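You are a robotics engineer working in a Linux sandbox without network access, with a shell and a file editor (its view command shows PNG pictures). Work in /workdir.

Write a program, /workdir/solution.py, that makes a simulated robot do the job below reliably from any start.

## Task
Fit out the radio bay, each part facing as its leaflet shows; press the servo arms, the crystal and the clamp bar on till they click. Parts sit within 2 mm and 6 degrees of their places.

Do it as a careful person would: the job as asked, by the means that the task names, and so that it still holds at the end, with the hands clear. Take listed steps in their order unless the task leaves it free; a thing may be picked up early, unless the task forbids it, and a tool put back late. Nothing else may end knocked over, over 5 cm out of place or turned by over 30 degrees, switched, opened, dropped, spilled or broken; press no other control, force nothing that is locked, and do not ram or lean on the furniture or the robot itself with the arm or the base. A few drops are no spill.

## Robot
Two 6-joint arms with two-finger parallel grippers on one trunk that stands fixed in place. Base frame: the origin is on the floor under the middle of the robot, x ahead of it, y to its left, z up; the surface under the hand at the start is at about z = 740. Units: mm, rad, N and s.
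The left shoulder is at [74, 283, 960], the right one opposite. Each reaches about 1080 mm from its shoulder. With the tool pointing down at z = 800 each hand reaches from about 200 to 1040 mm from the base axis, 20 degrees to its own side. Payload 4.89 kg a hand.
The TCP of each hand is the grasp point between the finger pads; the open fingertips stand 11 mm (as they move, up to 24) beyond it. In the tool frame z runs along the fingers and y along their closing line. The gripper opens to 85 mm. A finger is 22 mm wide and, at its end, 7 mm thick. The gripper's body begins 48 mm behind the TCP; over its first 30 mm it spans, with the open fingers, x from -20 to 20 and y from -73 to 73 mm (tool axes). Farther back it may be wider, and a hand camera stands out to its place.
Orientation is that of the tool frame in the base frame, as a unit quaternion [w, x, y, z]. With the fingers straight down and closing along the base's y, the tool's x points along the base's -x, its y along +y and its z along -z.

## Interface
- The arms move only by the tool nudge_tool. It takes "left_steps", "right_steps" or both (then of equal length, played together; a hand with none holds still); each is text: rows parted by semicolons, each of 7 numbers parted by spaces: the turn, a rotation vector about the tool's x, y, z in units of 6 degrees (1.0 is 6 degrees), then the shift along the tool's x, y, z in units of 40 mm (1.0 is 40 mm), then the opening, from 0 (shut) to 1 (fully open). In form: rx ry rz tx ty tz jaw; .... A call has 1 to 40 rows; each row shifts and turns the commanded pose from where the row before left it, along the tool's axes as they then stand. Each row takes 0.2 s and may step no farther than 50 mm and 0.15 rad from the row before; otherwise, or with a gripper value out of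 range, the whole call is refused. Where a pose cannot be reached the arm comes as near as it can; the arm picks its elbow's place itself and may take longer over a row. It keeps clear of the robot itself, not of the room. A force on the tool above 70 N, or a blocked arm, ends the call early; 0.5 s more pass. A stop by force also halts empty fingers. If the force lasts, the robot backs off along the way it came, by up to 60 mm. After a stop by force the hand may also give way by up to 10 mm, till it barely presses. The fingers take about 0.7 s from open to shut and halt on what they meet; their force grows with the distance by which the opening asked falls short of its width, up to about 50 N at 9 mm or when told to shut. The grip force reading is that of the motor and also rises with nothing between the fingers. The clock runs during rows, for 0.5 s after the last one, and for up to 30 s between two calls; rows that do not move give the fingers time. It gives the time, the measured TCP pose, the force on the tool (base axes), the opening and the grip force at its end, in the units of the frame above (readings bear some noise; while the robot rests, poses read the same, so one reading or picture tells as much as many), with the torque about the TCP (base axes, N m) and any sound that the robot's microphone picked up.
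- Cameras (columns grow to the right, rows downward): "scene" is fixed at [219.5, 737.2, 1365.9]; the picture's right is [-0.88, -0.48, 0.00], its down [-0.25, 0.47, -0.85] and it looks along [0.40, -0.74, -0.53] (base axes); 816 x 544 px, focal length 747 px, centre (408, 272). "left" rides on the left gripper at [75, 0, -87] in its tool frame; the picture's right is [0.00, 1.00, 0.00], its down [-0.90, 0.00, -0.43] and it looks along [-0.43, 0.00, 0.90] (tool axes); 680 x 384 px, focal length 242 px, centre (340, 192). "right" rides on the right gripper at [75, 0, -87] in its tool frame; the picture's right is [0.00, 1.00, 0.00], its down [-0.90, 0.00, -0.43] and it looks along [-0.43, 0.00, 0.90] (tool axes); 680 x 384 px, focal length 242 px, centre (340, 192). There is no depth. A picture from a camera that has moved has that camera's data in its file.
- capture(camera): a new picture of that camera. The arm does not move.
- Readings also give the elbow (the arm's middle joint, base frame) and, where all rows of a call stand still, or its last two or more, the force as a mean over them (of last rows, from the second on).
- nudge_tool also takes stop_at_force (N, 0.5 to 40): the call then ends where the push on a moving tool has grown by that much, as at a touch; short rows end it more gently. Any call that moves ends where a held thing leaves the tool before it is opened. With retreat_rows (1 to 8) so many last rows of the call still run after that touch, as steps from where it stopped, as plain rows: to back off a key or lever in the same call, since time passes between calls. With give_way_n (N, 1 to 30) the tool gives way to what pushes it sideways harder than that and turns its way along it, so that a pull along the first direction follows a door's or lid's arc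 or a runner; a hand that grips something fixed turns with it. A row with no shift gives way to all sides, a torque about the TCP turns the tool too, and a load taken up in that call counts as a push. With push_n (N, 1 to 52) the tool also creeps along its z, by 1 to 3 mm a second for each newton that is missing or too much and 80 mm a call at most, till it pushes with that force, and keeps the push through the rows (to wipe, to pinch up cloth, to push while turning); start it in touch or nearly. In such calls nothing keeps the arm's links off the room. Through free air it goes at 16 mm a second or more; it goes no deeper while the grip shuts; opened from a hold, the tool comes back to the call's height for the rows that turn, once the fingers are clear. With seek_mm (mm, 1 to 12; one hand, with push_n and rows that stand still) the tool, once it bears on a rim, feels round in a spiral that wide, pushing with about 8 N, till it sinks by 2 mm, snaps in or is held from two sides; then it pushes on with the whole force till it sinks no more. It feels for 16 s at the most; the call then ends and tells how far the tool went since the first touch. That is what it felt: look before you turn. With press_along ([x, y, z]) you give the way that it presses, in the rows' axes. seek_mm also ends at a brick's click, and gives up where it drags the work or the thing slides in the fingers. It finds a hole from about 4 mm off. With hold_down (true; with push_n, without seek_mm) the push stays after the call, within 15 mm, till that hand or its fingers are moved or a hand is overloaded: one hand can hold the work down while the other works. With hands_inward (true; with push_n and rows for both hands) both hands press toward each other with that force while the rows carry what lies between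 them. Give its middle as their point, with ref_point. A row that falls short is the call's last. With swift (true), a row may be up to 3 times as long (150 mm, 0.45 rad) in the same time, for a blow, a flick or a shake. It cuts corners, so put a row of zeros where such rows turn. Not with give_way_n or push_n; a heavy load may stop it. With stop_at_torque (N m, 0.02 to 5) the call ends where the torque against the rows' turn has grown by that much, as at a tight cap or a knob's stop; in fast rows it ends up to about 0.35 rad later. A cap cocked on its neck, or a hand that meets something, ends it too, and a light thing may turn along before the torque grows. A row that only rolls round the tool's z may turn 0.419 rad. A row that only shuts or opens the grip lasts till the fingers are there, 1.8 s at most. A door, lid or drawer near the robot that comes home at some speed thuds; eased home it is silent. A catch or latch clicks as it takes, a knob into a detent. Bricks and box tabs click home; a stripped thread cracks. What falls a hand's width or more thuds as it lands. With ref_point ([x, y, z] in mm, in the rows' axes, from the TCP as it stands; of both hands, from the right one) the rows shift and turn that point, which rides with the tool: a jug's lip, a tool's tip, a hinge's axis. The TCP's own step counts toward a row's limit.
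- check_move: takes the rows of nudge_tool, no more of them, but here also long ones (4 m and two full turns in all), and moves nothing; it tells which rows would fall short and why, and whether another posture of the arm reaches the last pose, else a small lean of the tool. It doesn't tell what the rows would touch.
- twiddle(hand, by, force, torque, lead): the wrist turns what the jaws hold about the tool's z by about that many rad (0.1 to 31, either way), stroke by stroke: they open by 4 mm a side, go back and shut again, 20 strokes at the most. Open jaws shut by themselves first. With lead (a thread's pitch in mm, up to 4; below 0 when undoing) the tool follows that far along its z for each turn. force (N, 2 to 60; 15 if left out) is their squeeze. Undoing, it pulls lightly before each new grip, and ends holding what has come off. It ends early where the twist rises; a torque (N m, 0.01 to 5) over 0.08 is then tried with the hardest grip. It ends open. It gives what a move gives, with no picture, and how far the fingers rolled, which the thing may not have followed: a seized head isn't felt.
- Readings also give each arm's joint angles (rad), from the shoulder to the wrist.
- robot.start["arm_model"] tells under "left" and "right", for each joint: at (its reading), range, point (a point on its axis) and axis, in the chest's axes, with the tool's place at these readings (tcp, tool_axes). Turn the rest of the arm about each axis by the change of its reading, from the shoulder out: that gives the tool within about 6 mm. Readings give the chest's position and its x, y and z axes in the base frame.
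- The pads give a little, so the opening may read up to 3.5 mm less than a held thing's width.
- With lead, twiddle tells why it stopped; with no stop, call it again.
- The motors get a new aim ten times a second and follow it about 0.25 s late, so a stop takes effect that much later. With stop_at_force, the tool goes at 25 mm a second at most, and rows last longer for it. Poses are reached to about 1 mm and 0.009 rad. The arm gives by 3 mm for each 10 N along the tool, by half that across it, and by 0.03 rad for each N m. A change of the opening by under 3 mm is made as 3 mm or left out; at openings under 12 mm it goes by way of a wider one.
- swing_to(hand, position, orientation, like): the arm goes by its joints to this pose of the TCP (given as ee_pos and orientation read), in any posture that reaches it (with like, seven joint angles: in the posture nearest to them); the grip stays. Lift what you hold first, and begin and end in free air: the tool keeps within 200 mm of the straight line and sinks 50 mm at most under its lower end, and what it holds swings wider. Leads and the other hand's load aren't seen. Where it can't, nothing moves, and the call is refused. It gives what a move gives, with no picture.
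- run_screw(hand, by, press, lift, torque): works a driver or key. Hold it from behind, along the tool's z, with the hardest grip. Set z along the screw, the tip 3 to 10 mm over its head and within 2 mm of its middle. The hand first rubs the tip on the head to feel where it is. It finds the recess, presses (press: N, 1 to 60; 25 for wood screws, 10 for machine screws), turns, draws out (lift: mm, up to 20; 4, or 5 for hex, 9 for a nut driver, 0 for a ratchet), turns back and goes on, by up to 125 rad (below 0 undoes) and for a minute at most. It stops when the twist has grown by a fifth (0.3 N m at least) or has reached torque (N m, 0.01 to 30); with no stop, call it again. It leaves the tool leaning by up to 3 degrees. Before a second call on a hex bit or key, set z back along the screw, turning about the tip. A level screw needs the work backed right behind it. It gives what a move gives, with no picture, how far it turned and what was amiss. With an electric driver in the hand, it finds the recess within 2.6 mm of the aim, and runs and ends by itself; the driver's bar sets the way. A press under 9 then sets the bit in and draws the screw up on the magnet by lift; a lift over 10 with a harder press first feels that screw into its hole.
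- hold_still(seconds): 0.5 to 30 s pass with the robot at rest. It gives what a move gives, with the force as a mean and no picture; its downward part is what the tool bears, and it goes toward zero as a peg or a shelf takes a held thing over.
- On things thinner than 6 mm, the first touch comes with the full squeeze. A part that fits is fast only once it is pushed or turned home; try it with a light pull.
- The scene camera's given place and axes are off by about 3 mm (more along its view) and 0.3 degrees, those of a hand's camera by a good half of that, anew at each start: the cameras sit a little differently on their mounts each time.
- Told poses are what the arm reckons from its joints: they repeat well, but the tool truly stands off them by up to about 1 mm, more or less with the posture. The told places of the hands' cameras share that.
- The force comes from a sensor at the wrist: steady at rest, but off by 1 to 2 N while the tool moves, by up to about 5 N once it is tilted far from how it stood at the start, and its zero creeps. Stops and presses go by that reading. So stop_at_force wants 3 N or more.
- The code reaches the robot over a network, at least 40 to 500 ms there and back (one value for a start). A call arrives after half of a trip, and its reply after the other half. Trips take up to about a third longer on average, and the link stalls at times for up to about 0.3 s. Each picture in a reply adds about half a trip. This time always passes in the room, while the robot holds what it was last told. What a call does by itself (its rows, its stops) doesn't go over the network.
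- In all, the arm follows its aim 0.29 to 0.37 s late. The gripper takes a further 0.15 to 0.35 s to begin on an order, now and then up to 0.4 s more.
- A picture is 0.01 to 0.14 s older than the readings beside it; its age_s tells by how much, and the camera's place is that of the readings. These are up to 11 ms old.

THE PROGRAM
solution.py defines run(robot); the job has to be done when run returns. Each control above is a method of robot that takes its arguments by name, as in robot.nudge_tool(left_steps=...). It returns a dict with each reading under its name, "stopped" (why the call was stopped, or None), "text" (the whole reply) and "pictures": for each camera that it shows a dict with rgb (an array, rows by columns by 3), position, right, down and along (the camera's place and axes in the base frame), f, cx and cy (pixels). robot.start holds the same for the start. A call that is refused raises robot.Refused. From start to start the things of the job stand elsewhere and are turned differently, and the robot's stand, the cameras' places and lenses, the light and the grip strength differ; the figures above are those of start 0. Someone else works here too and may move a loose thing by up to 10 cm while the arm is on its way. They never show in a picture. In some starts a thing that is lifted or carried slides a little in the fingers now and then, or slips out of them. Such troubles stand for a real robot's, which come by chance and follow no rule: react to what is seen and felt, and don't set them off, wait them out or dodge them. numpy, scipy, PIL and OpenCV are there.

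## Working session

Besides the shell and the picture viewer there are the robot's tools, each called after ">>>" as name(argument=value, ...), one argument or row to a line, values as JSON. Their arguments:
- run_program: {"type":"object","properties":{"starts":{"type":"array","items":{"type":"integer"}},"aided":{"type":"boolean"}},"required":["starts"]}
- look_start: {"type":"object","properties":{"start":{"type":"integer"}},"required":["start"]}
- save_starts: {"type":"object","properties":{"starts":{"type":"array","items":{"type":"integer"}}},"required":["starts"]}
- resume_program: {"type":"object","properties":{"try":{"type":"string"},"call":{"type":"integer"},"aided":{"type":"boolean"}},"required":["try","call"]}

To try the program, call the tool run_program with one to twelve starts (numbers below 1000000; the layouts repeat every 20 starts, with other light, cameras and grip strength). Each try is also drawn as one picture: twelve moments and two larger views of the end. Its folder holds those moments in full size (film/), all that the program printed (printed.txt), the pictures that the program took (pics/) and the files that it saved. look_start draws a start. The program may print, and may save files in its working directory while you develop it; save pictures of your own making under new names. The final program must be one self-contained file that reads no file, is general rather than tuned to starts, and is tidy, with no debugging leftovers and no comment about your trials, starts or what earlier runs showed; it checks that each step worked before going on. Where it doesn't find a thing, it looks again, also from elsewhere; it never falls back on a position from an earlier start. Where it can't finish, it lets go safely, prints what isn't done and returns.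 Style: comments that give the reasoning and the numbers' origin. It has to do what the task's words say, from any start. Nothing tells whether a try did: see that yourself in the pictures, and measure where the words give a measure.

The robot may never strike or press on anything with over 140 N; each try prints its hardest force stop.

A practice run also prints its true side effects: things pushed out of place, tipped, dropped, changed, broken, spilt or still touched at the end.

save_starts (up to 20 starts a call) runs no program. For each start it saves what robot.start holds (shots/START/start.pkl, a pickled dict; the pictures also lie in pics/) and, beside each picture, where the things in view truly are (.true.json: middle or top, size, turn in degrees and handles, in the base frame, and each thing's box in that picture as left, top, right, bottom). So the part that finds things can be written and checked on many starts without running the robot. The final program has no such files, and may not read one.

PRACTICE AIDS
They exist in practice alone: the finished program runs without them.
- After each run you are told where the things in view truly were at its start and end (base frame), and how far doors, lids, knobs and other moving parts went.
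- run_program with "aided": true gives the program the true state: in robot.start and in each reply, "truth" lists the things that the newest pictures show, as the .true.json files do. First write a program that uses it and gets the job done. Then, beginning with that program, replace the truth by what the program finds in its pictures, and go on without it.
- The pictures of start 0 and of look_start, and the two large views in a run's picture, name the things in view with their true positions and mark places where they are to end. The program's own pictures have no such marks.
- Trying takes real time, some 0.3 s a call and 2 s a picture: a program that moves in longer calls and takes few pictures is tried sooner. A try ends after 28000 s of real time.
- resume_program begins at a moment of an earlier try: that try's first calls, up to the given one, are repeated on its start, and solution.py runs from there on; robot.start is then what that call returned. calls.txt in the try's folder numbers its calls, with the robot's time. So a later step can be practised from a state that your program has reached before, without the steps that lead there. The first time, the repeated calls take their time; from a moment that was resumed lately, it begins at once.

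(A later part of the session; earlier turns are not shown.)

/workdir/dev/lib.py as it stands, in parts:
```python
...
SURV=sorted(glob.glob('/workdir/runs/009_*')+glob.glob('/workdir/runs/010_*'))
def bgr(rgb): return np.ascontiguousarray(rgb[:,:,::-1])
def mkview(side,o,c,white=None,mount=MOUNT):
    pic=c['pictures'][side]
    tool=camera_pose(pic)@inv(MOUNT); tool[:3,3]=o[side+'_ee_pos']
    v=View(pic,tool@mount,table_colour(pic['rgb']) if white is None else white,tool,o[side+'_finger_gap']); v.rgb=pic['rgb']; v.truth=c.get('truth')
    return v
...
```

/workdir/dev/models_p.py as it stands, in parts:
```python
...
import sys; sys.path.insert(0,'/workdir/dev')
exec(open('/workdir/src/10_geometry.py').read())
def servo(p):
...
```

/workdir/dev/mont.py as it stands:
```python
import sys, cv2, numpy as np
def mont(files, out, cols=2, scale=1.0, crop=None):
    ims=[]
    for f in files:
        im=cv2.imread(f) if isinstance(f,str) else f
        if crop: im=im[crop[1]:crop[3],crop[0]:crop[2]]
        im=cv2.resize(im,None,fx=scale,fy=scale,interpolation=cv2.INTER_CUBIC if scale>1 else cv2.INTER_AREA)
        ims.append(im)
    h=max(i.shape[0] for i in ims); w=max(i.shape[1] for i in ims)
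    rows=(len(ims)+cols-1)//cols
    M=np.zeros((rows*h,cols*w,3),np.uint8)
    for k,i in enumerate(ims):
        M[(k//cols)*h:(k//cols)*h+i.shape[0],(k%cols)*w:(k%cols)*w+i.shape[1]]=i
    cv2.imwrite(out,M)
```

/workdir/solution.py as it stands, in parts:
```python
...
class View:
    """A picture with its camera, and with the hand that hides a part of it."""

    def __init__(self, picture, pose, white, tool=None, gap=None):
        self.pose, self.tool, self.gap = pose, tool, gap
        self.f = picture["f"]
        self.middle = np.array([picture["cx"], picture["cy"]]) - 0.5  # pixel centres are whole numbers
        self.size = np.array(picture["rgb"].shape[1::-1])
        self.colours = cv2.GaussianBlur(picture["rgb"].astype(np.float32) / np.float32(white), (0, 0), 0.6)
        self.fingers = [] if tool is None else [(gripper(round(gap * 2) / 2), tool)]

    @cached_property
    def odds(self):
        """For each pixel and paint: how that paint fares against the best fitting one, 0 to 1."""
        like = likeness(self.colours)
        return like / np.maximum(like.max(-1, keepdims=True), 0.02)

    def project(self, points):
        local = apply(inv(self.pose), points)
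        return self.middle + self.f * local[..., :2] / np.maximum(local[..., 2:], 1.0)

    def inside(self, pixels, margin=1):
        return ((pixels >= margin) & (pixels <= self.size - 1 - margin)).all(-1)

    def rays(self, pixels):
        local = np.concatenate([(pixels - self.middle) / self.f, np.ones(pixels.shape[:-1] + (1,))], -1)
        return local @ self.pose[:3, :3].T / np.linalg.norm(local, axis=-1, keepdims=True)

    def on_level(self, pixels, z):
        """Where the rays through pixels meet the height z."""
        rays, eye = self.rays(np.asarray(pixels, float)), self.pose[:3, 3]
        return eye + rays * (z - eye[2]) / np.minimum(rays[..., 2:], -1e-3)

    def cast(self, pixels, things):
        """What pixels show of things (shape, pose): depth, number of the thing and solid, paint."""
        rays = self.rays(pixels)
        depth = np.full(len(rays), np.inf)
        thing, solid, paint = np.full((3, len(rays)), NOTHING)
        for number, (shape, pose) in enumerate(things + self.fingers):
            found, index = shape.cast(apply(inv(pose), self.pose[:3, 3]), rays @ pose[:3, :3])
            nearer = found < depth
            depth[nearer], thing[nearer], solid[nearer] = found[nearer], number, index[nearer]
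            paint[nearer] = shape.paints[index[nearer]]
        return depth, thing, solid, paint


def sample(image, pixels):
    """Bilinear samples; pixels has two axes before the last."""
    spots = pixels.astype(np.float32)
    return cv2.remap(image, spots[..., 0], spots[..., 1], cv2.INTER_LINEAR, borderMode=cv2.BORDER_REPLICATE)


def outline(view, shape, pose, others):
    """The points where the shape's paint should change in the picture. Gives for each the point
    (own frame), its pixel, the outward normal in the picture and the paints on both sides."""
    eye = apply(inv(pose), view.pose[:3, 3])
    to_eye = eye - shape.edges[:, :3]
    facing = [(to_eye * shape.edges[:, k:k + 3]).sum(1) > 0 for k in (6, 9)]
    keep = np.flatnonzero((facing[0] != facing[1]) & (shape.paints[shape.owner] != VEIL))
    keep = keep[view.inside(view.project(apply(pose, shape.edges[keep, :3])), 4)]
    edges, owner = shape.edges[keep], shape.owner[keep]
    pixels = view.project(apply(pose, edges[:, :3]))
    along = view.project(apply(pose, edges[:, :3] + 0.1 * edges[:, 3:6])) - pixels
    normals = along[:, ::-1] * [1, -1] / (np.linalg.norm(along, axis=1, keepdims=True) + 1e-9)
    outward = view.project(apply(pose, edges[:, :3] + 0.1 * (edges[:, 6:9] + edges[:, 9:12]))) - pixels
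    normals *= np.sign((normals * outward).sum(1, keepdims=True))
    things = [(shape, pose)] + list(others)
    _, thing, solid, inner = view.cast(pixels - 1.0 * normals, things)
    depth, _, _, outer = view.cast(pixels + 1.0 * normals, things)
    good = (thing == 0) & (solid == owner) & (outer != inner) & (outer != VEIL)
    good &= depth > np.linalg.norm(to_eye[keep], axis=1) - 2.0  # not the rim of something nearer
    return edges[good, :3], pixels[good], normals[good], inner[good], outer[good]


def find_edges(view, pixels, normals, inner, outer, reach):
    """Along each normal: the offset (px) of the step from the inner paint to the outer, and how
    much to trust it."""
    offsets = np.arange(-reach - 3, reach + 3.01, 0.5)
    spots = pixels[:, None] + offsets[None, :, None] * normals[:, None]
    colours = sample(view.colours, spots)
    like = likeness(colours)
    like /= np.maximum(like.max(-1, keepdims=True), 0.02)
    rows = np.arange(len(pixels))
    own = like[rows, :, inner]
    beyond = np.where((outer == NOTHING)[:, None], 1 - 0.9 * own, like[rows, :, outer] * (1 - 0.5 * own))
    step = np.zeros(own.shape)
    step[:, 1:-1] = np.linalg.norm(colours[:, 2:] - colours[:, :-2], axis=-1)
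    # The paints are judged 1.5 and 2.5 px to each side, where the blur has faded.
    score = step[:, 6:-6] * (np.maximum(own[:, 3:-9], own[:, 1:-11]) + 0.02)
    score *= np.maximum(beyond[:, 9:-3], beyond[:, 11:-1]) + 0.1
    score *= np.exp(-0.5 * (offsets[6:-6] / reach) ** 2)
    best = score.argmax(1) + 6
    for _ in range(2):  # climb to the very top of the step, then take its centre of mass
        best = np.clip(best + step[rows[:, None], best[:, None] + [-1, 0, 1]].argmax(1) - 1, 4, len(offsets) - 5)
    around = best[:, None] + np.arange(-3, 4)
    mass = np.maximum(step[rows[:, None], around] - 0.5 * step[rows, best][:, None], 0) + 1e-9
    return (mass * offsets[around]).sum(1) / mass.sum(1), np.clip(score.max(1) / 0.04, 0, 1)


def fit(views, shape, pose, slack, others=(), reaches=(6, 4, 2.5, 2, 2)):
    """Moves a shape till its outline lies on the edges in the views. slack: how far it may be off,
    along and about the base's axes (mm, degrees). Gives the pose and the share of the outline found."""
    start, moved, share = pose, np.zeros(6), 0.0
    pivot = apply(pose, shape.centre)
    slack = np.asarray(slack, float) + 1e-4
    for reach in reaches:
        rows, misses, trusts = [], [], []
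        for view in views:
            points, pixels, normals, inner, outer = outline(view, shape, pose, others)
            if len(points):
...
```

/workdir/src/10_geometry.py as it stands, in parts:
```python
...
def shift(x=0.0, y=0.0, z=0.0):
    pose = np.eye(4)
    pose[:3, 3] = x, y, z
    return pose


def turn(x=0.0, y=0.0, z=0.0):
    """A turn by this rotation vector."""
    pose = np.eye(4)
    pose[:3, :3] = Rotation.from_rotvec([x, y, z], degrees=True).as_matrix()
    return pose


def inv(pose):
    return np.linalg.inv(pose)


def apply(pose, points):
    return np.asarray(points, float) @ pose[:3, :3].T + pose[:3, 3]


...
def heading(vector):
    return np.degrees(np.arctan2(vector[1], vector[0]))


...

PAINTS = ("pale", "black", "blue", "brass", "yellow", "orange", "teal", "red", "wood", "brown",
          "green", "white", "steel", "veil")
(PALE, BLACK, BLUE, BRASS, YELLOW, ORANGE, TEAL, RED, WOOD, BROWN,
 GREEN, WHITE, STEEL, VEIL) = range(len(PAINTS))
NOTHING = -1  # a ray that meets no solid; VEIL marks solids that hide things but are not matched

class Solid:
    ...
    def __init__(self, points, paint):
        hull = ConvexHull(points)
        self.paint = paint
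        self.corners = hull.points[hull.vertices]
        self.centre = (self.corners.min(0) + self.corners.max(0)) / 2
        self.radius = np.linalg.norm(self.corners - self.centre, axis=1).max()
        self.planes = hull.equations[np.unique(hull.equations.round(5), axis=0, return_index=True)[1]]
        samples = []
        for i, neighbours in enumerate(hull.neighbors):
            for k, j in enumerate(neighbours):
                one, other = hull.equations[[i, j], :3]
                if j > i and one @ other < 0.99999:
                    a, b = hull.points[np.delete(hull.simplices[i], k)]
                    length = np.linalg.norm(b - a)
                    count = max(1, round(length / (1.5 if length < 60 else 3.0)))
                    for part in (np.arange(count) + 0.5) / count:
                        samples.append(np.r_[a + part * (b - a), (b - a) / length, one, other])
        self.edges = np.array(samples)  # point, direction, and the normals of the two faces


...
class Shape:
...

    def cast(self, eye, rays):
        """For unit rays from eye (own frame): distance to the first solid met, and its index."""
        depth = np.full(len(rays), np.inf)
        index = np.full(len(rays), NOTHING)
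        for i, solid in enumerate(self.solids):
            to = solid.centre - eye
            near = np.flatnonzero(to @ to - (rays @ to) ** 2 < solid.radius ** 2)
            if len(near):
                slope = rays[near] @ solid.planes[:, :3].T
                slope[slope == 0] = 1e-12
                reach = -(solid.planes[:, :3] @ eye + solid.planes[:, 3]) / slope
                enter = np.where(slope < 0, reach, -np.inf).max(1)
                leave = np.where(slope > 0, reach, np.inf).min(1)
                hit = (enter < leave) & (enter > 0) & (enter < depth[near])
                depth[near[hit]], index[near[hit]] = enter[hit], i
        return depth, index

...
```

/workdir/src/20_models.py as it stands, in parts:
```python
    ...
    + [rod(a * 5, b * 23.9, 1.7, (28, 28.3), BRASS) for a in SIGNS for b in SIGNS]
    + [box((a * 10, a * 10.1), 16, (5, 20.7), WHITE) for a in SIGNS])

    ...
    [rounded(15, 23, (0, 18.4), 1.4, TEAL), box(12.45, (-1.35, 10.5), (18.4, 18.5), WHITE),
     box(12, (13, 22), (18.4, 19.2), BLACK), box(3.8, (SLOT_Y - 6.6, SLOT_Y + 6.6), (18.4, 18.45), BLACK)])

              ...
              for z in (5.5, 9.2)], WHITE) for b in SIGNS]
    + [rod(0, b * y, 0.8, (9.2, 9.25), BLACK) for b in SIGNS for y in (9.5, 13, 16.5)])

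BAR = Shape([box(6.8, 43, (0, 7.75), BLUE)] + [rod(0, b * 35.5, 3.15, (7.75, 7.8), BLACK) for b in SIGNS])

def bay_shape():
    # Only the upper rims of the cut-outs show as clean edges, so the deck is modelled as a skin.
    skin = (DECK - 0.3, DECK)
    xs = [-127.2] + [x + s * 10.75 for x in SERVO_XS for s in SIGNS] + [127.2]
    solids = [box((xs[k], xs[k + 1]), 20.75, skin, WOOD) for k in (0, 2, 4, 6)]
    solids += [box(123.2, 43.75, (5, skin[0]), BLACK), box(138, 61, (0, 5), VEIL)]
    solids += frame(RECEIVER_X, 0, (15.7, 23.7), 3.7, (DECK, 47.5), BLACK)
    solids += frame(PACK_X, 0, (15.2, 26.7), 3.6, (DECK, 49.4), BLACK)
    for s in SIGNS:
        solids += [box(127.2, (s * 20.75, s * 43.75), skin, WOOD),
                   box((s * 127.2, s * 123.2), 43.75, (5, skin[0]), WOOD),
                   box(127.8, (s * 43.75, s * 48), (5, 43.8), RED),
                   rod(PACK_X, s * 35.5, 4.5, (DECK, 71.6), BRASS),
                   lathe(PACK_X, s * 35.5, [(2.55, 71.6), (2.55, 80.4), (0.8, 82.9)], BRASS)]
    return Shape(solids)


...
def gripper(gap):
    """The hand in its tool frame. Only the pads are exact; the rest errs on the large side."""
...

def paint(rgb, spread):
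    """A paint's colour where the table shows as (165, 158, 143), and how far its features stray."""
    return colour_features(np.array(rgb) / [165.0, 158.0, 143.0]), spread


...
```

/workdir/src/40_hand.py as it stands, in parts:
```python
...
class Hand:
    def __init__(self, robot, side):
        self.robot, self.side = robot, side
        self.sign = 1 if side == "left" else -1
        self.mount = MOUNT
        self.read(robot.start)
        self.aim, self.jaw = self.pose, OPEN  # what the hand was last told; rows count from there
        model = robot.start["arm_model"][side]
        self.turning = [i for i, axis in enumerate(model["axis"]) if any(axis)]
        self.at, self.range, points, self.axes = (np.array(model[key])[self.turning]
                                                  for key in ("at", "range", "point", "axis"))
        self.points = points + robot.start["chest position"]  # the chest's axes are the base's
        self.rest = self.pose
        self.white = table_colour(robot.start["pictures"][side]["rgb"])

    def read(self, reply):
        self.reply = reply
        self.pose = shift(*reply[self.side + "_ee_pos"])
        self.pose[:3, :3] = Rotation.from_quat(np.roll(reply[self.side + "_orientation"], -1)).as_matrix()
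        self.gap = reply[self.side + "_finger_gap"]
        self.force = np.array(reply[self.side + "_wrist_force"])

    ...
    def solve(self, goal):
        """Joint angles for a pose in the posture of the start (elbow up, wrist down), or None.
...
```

```bash
cd /workdir; python - <<'E'
s=open('src/10_geometry.py').read()
s=s.replace('''PAINTS = ("pale", "black", "blue", "brass", "yellow", "orange", "teal", "red", "wood", "brown",
          "green", "white", "steel", "veil")
(PALE, BLACK, BLUE, BRASS, YELLOW, ORANGE, TEAL, RED, WOOD, BROWN,
 GREEN, WHITE, STEEL, VEIL) = range(len(PAINTS))
''','''(PALE, BLACK, BLUE, BRASS, YELLOW, ORANGE, TEAL, RED, WOOD, BROWN,
 GREEN, WHITE, STEEL, SHADE, VEIL) = range(15)
''')
s=s.replace('''        samples = []
''','''        self.triangles, self.normals = hull.points[hull.simplices], hull.equations[:, :3]
        samples = []
''')
s=s.replace('''    def cast(self, eye, rays):''','''    @cached_property
    def surface(self):
        """Points spread evenly over the outside: the points, normals, paints, and each one's area."""
        triangles = np.vstack([s.triangles for s in self.solids])
        normals = np.vstack([s.normals for s in self.solids])
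        paints = np.concatenate([np.full(len(s.normals), s.paint) for s in self.solids])
        sides = triangles[:, 1:] - triangles[:, :1]
        areas = np.linalg.norm(np.cross(sides[:, 0], sides[:, 1]), axis=1) / 2 * (paints != VEIL)
        dice = np.random.default_rng(0)
        picks = dice.choice(len(areas), 4000, p=areas / areas.sum())
        points = np.einsum("nk,nkd->nd", dice.dirichlet([1, 1, 1], len(picks)), triangles[picks])
        bare = np.flatnonzero(self.distance(points + 0.02 * normals[picks]) > 0)[:700]
        return points[bare], normals[picks[bare]], paints[picks[bare]], areas.sum() / (bare[-1] + 1)

    def cast(self, eye, rays):''')
open('src/10_geometry.py','w').write(s)

s=open('src/20_models.py').read()
s=s.replace("(5, 20.7), WHITE)","(5, 20.7), STEEL)")
s=s.replace("(18.4, 18.45), BLACK)","(18.4, 18.45), SHADE)").replace("(9.2, 9.25), BLACK)","(9.2, 9.25), SHADE)").replace("(7.75, 7.8), BLACK)","(7.75, 7.8), SHADE)").replace("(5, skin[0]), BLACK)","(5, skin[0]), SHADE)")
a=s.index('def paint(')
s=s[:a]+'''# Each paint's colour where the table shows as TABLE_RGB, and how far its tint and its brightness
# (a logarithm) stray with light, shade and grain. SHADE is the inside of a hole, of any tint.
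TABLE_RGB = np.array([165.0, 158.0, 143.0])
PALETTE = {PALE: ((155, 148, 133), 0.02, 0.25), BLACK: ((36, 34, 32), 0.055, 0.33),
           BLUE: ((37, 55, 96), 0.025, 0.3), BRASS: ((88, 62, 18), 0.05, 0.33),
           YELLOW: ((138, 113, 28), 0.02, 0.25), ORANGE: ((138, 73, 30), 0.03, 0.27),
           TEAL: ((38, 61, 62), 0.03, 0.28), RED: ((92, 34, 33), 0.035, 0.27),
           WOOD: ((132, 109, 79), 0.015, 0.24), BROWN: ((78, 59, 43), 0.02, 0.25),
           GREEN: ((40, 75, 42), 0.04, 0.35), WHITE: ((160, 157, 150), 0.02, 0.25),
           STEEL: ((100, 97, 92), 0.035, 0.33), SHADE: ((24, 23, 21), 0.5, 0.4)}
'''
open('src/20_models.py','w').write(s)
E
cat > src/30_views.py <<'E'


# ------------------------------------------------------------------------------------------------
# Pictures
# ------------------------------------------------------------------------------------------------

# The hand camera in the tool frame, from the data sheet: columns are right, down, along, place.
MOUNT = np.array([[0.0, -0.9026, -0.4305, 75.0],
                  [1.0, 0.0, 0.0, 0.0],
                  [0.0, -0.4305, 0.9026, -87.0],
                  [0.0, 0.0, 0.0, 1.0]])
MOUNT[:3, :3] = Rotation.from_matrix(MOUNT[:3, :3]).as_matrix()


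def camera_pose(picture):
    pose = shift(*picture["position"])
    axes = np.column_stack([picture["right"], picture["down"], picture["along"]])
    pose[:3, :3] = Rotation.from_matrix(axes).as_matrix()
    return pose


def table_colour(rgb):
    """The colour of the table, which is the large, nearly grey area in a picture's upper half.
    Where it is burnt out, its tint is taken from its shadows and its level from its dimmest channel."""
    pixels = rgb[:rgb.shape[0] * 5 // 9:2, ::2].reshape(-1, 3).astype(float)
    grey = pixels[np.ptp(pixels, axis=1) < 0.3 * pixels.max(1)]
    colour = np.percentile(grey, 65, axis=0)
    if colour.max() < 250:
        return colour
    unburnt = grey[(grey.max(1) < 250) & (grey.max(1) > 225)]
    tint = np.median(unburnt, axis=0) if len(unburnt) > 50 else TABLE_RGB
    return tint / tint.min() * (colour.min() if colour.min() < 250 else 265.0)


def colour_features(colours):
    """Redness, blueness and brightness of colours given relative to the table's; shade changes
    mainly the last. The added 0.1 calms the grain in dark areas."""
    red, green, blue = np.moveaxis(colours, -1, 0)
    level = np.maximum(red + green + blue, 0) / 3 + 0.1
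    return np.stack([(red - green) / level, (blue - green) / level, np.log(level)], axis=-1)


class View:
    """A picture with its camera, and with the hand that hides a part of it."""

    def __init__(self, picture, pose, white, tool, gap):
        self.pose, self.tool, self.white = pose, tool, white
        self.f = picture["f"]
        self.middle = np.array([picture["cx"], picture["cy"]]) - 0.5  # pixel centres are whole numbers
        self.size = np.array(picture["rgb"].shape[1::-1])
        self.colours = cv2.GaussianBlur(picture["rgb"].astype(np.float32) / np.float32(white), (0, 0), 0.6)
        self.fingers = (gripper(round(gap * 2) / 2), tool)

    def judge(self, colours):
        """For each paint, how it fares against the one that goes best with a colour: 0 to 1."""
        features = colour_features(colours)
        like = np.empty(features.shape[:-1] + (len(PALETTE),), np.float32)
        for paint, (rgb, tint_spread, level_spread) in PALETTE.items():
            typical = colour_features(np.minimum(rgb / TABLE_RGB, 255 / self.white))
            # Sheen washes a colour out by a fifth or so, but hardly changes its hue.
            strength = np.hypot(*typical[:2])
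            scale = np.diag(1 / np.array([tint_spread + 0.2 * strength, tint_spread + 0.025 * strength, level_spread]))
            off = (features - np.float32(typical)) @ np.float32(turn(z=heading(typical))[:3, :3] @ scale)
            like[..., paint] = 1 / (1 + np.einsum("...k,...k", off, off) / 6)
        like = np.square(np.square(like))
        return np.minimum(like / np.maximum(like[..., :SHADE].max(-1, keepdims=True), 0.02), 1)

    @cached_property
    def odds(self):
        return self.judge(self.colours)

    @cached_property
    def clear(self):
        """The pixels that the hand doesn't hide."""
        return self.expect([]) == NOTHING

    def expect(self, things):
        """The paint that each pixel should show, worked out for every third one."""
        columns, rows = np.meshgrid(*(np.arange(1.0, n + 1, 3) for n in self.size))
        paints = self.cast(np.column_stack([columns.ravel(), rows.ravel()]), things)[3].reshape(rows.shape)
        return paints.repeat(3, 0).repeat(3, 1)[:self.size[1], :self.size[0]]

    def project(self, points):
        local = apply(inv(self.pose), points)
        return self.middle + self.f * local[..., :2] / np.maximum(local[..., 2:], 1.0)

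    def inside(self, pixels, margin=1):
        return ((pixels >= margin) & (pixels <= self.size - 1 - margin)).all(-1)

    def rays(self, pixels):
        local = np.concatenate([(pixels - self.middle) / self.f, np.ones(pixels.shape[:-1] + (1,))], -1)
        return local @ self.pose[:3, :3].T / np.linalg.norm(local, axis=-1, keepdims=True)

    def on_level(self, pixels, z):
        """Where the rays through pixels meet the height z."""
        rays, eye = self.rays(np.asarray(pixels, float)), self.pose[:3, 3]
        return eye + rays * (z - eye[2]) / np.minimum(rays[..., 2:], -1e-3)

    def cast(self, pixels, things):
        """What pixels show of things (shape, pose): depth, number of the thing and solid, paint."""
        rays = self.rays(pixels)
        depth = np.full(len(rays), np.inf)
        thing, solid, paint = np.full((3, len(rays)), NOTHING)
        for number, (shape, pose) in enumerate([*things, self.fingers]):
            found, index = shape.cast(apply(inv(pose), self.pose[:3, 3]), rays @ pose[:3, :3])
            nearer = found < depth
            depth[nearer], thing[nearer], solid[nearer] = found[nearer], number, index[nearer]
            paint[nearer] = shape.paints[index[nearer]]
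        return depth, thing, solid, paint


def sample(image, pixels):
    """Bilinear samples; pixels has two axes before the last."""
    spots = pixels.astype(np.float32)
    return cv2.remap(image, spots[..., 0], spots[..., 1], cv2.INTER_LINEAR, borderMode=cv2.BORDER_REPLICATE)


def gains(view, shape, poses):
    """For many poses at once: by how many pixels the shape's right paints outnumber the wrong."""
    points, normals, paints, area = shape.surface
    local = np.float32(inv(view.pose) @ poses)
    seen = local[:, :3, :3] @ np.float32(points.T) + local[:, :3, 3:]
    depth = np.maximum(seen[:, 2], 10)
    covered = np.maximum(-(seen * (local[:, :3, :3] @ np.float32(normals.T))).sum(1), 0) / depth ** 3
    column, row = (np.rint(view.middle[k] + view.f * seen[:, k] / depth).astype(int) for k in (0, 1))
    inside = (column >= 0) & (column < view.size[0]) & (row >= 0) & (row < view.size[1])
    column, row = column * inside, row * inside
    votes = (2 * view.odds[row, column, paints] - 1) * (inside & view.clear[row, column])
    return (covered * votes).sum(1) * area * view.f ** 2


def search(views, shape, seeds, spread, axes=np.eye(4)):
    """The pose near one of the seeds that covers the right paints best. spread: how far to look,
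    along and about these axes. Each round scatters the best so far half as widely as the last."""
    dice = np.random.default_rng(0)
    best = np.array(seeds)
    for scale in (1, 0.5, 0.25, 0.12, 0.06):
        poses = best[np.arange(360) % len(best)]
        six = dice.uniform(-scale, scale, (len(poses), 6)) * spread
        six[:len(best)] = 0
        pivots = poses[:, :3, :3] @ shape.centre + poses[:, :3, 3]
        poses[:, :3, :3] = Rotation.from_rotvec(six[:, 3:] @ axes[:3, :3].T, degrees=True).as_matrix() @ poses[:, :3, :3]
        poses[:, :3, 3] = pivots + six[:, :3] @ axes[:3, :3].T - poses[:, :3, :3] @ shape.centre
        scores = sum(gains(view, shape, poses) for view in views)
        best = poses[np.argsort(-scores)[:12]]
    return best[0], scores.max()


def agreement(view, shape, pose, others):
    """How much of the shape's near side is in sight, and how well its paints agree there; 0 to 1."""
    points, normals, paints, _ = shape.surface
    sight = apply(inv(pose), view.pose[:3, 3]) - points
    distance = np.linalg.norm(sight, axis=1)
    weights = np.maximum((sight * normals).sum(1), 0) / distance
    pixels = view.project(apply(pose, points))
    seen = np.flatnonzero((weights > 0) & view.inside(pixels))
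    seen = seen[view.cast(pixels[seen], [(shape, pose), *others])[0] > distance[seen] - 1.0]
    column, row = np.rint(pixels[seen]).astype(int).T
    total = weights[seen].sum() + 1e-9
    return total / (weights.sum() + 1e-9), weights[seen] @ view.odds[row, column, paints[seen]] / total


def outline(view, shape, pose, others):
    """The points where the shape's paint should change in the picture. Gives for each the point
    (own frame), its pixel, the outward normal in the picture and the paints on both sides."""
    eye = apply(inv(pose), view.pose[:3, 3])
    to_eye = eye - shape.edges[:, :3]
    facing = [(to_eye * shape.edges[:, k:k + 3]).sum(1) > 0 for k in (6, 9)]
    keep = np.flatnonzero((facing[0] != facing[1]) & (shape.paints[shape.owner] != VEIL))
    keep = keep[view.inside(view.project(apply(pose, shape.edges[keep, :3])), 4)]
    edges, owner = shape.edges[keep], shape.owner[keep]
    pixels = view.project(apply(pose, edges[:, :3]))
    along = view.project(apply(pose, edges[:, :3] + 0.1 * edges[:, 3:6])) - pixels
    normals = along[:, ::-1] * [1, -1] / (np.linalg.norm(along, axis=1, keepdims=True) + 1e-9)
    outward = view.project(apply(pose, edges[:, :3] + 0.1 * (edges[:, 6:9] + edges[:, 9:12]))) - pixels
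    normals *= np.sign((normals * outward).sum(1, keepdims=True))
    things = [(shape, pose), *others]
    _, thing, solid, inner = view.cast(pixels - normals, things)
    depth, _, _, outer = view.cast(pixels + normals, things)
    good = (thing == 0) & (solid == owner) & (outer != inner) & (outer != VEIL)
    good &= depth > np.linalg.norm(to_eye[keep], axis=1) - 2.0  # not the rim of something nearer
    return edges[good, :3], pixels[good], normals[good], inner[good], outer[good]


def find_edges(view, pixels, normals, inner, outer, reach):
    """Along each normal: the offset (px) of the step from the inner paint to the outer, and how
    much to trust it."""
    offsets = np.arange(-reach - 3, reach + 3.01, 0.5)
    colours = sample(view.colours, pixels[:, None] + offsets[None, :, None] * normals[:, None])
    odds = view.judge(colours)
    rows = np.arange(len(pixels))
    own = odds[rows, :, inner]
    unknown = np.isin(outer, (NOTHING, SHADE))[:, None]
    beyond = np.where(unknown, 1 - 0.9 * own, odds[rows, :, outer] * (1 - 0.5 * own))
    step = np.zeros(own.shape)
    step[:, 1:-1] = np.linalg.norm(colours[:, 2:] - colours[:, :-2], axis=-1)
    # The paints are judged 1.5 and 2.5 px to each side, where the blur has faded.
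    score = step[:, 6:-6] * (np.maximum(own[:, 3:-9], own[:, 1:-11]) + 0.02)
    score *= np.maximum(beyond[:, 9:-3], beyond[:, 11:-1]) + 0.1
    score *= np.exp(-0.5 * (offsets[6:-6] / reach) ** 2)
    best = score.argmax(1) + 6
    for _ in range(2):  # climb to the very top of the step, then take its centre of mass
        best = np.clip(best + step[rows[:, None], best[:, None] + [-1, 0, 1]].argmax(1) - 1, 4, len(offsets) - 5)
    around = best[:, None] + np.arange(-3, 4)
    mass = np.maximum(step[rows[:, None], around] - 0.5 * step[rows, best][:, None], 0) + 1e-9
    return (mass * offsets[around]).sum(1) / mass.sum(1), np.clip(score.max(1) / 0.04, 0, 1)


def fit(views, shape, pose, slack, others=(), reaches=(6, 4, 2.5, 2, 2), axes=np.eye(4)):
    """Moves a shape till its outline lies on the edges in the views. slack: how far it may be off,
    along and about these axes. Gives the pose and the share of the outline that was found."""
    start, moved, share = pose, np.zeros(6), 0.0
    pivot, axes = apply(pose, shape.centre), axes[:3, :3]
    slack = np.asarray(slack, float) + 1e-4
    for reach in reaches:
        rows, misses, trusts = [], [], []
        for view in views:
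            points, pixels, normals, inner, outer = outline(view, shape, pose, others)
            if len(points):
                miss, trust = find_edges(view, pixels, normals, inner, outer, reach)
                world = apply(pose, points)
                lever = world - apply(pose, shape.centre)
                motions = list(axes.T) + [np.cross(axis, lever) * np.pi / 180 for axis in axes.T]
                rows.append(np.column_stack([((view.project(world + 0.01 * m) - pixels) * normals).sum(1) * 100
                                             for m in motions]))
                misses.append(miss)
                trusts.append(trust)
        if not rows:
            return start, 0.0
        rows, misses, trusts = np.vstack(rows), np.concatenate(misses), np.concatenate(trusts)
        step = np.zeros(6)
        for width in np.geomspace(reach, max(0.5, reach / 5), 6):
            # Neighbouring samples err together, so each counts as if it were good to 1 px only.
            weights = trusts / (1 + ((misses - rows @ step) / width) ** 2) ** 2
            step = np.linalg.solve(rows.T * weights @ rows + np.diag(slack ** -2),
                                   rows.T @ (weights * misses) - moved / slack ** 2)
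        moved += step
        pose = shift(*(pivot + axes @ moved[:3])) @ turn(*(axes @ moved[3:])) @ shift(*-pivot) @ start
        share = np.mean(trusts * (np.abs(misses - rows @ step) < 1.0))
    return pose, share
E
cat > dev/t6.py <<'E'
exec(open('/workdir/dev/lib.py').read())
COL=np.array([PALETTE[p][0] for p in range(SHADE)]+[(255,0,255)]).astype(float); COL[WHITE]=255; COL[STEEL]=(120,120,160); COL=np.clip(COL*1.3,0,255).astype(np.uint8)
ims=[]
for d in [x for x in SURV if x[-3:] in ('100','rt4','118')]:
    st,log=pickle.load(open(d+'/log.pkl','rb'))
    white={s:table_colour(c['pictures'][s]['rgb']) for n,s,o,c in log if n=='A'}; print(white)
    for i in (0,1,3,6):
        n,s,o,c=log[i]; v=mkview(s,o,c,white[s]); t=time.time(); od=v.odds[...,:SHADE]; t1=time.time()
        lab=np.where((od.max(-1)>.5)&v.clear,od.argmax(-1),SHADE); print(t1-t,time.time()-t1)
        ims.append(bgr(COL[lab]))
mont(ims,'dev/m1.png',3)
E
python dev/t6.py
```

```text
{'left': array([144., 139., 127.]), 'right': array([134., 131., 120.])}
0.10714030265808105 0.0270688533782959
0.0669717788696289 0.027215242385864258
0.07068562507629395 0.027376413345336914
0.07048940658569336 0.02570343017578125
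{'left': array([303.93, 286.35, 265.  ]), 'right': array([162., 158., 144.])}
0.06953310966491699 0.026015758514404297
0.06758403778076172 0.026609182357788086
0.06746745109558105 0.026322364807128906
0.06950569152832031 0.02726602554321289
{'left': array([168., 155., 130.]), 'right': array([151., 135., 109.])}
0.06808805465698242 0.025766372680664062
0.07059550285339355 0.027947425842285156
0.06817460060119629 0.025793790817260742
0.06293272972106934 0.028329133987426758
```

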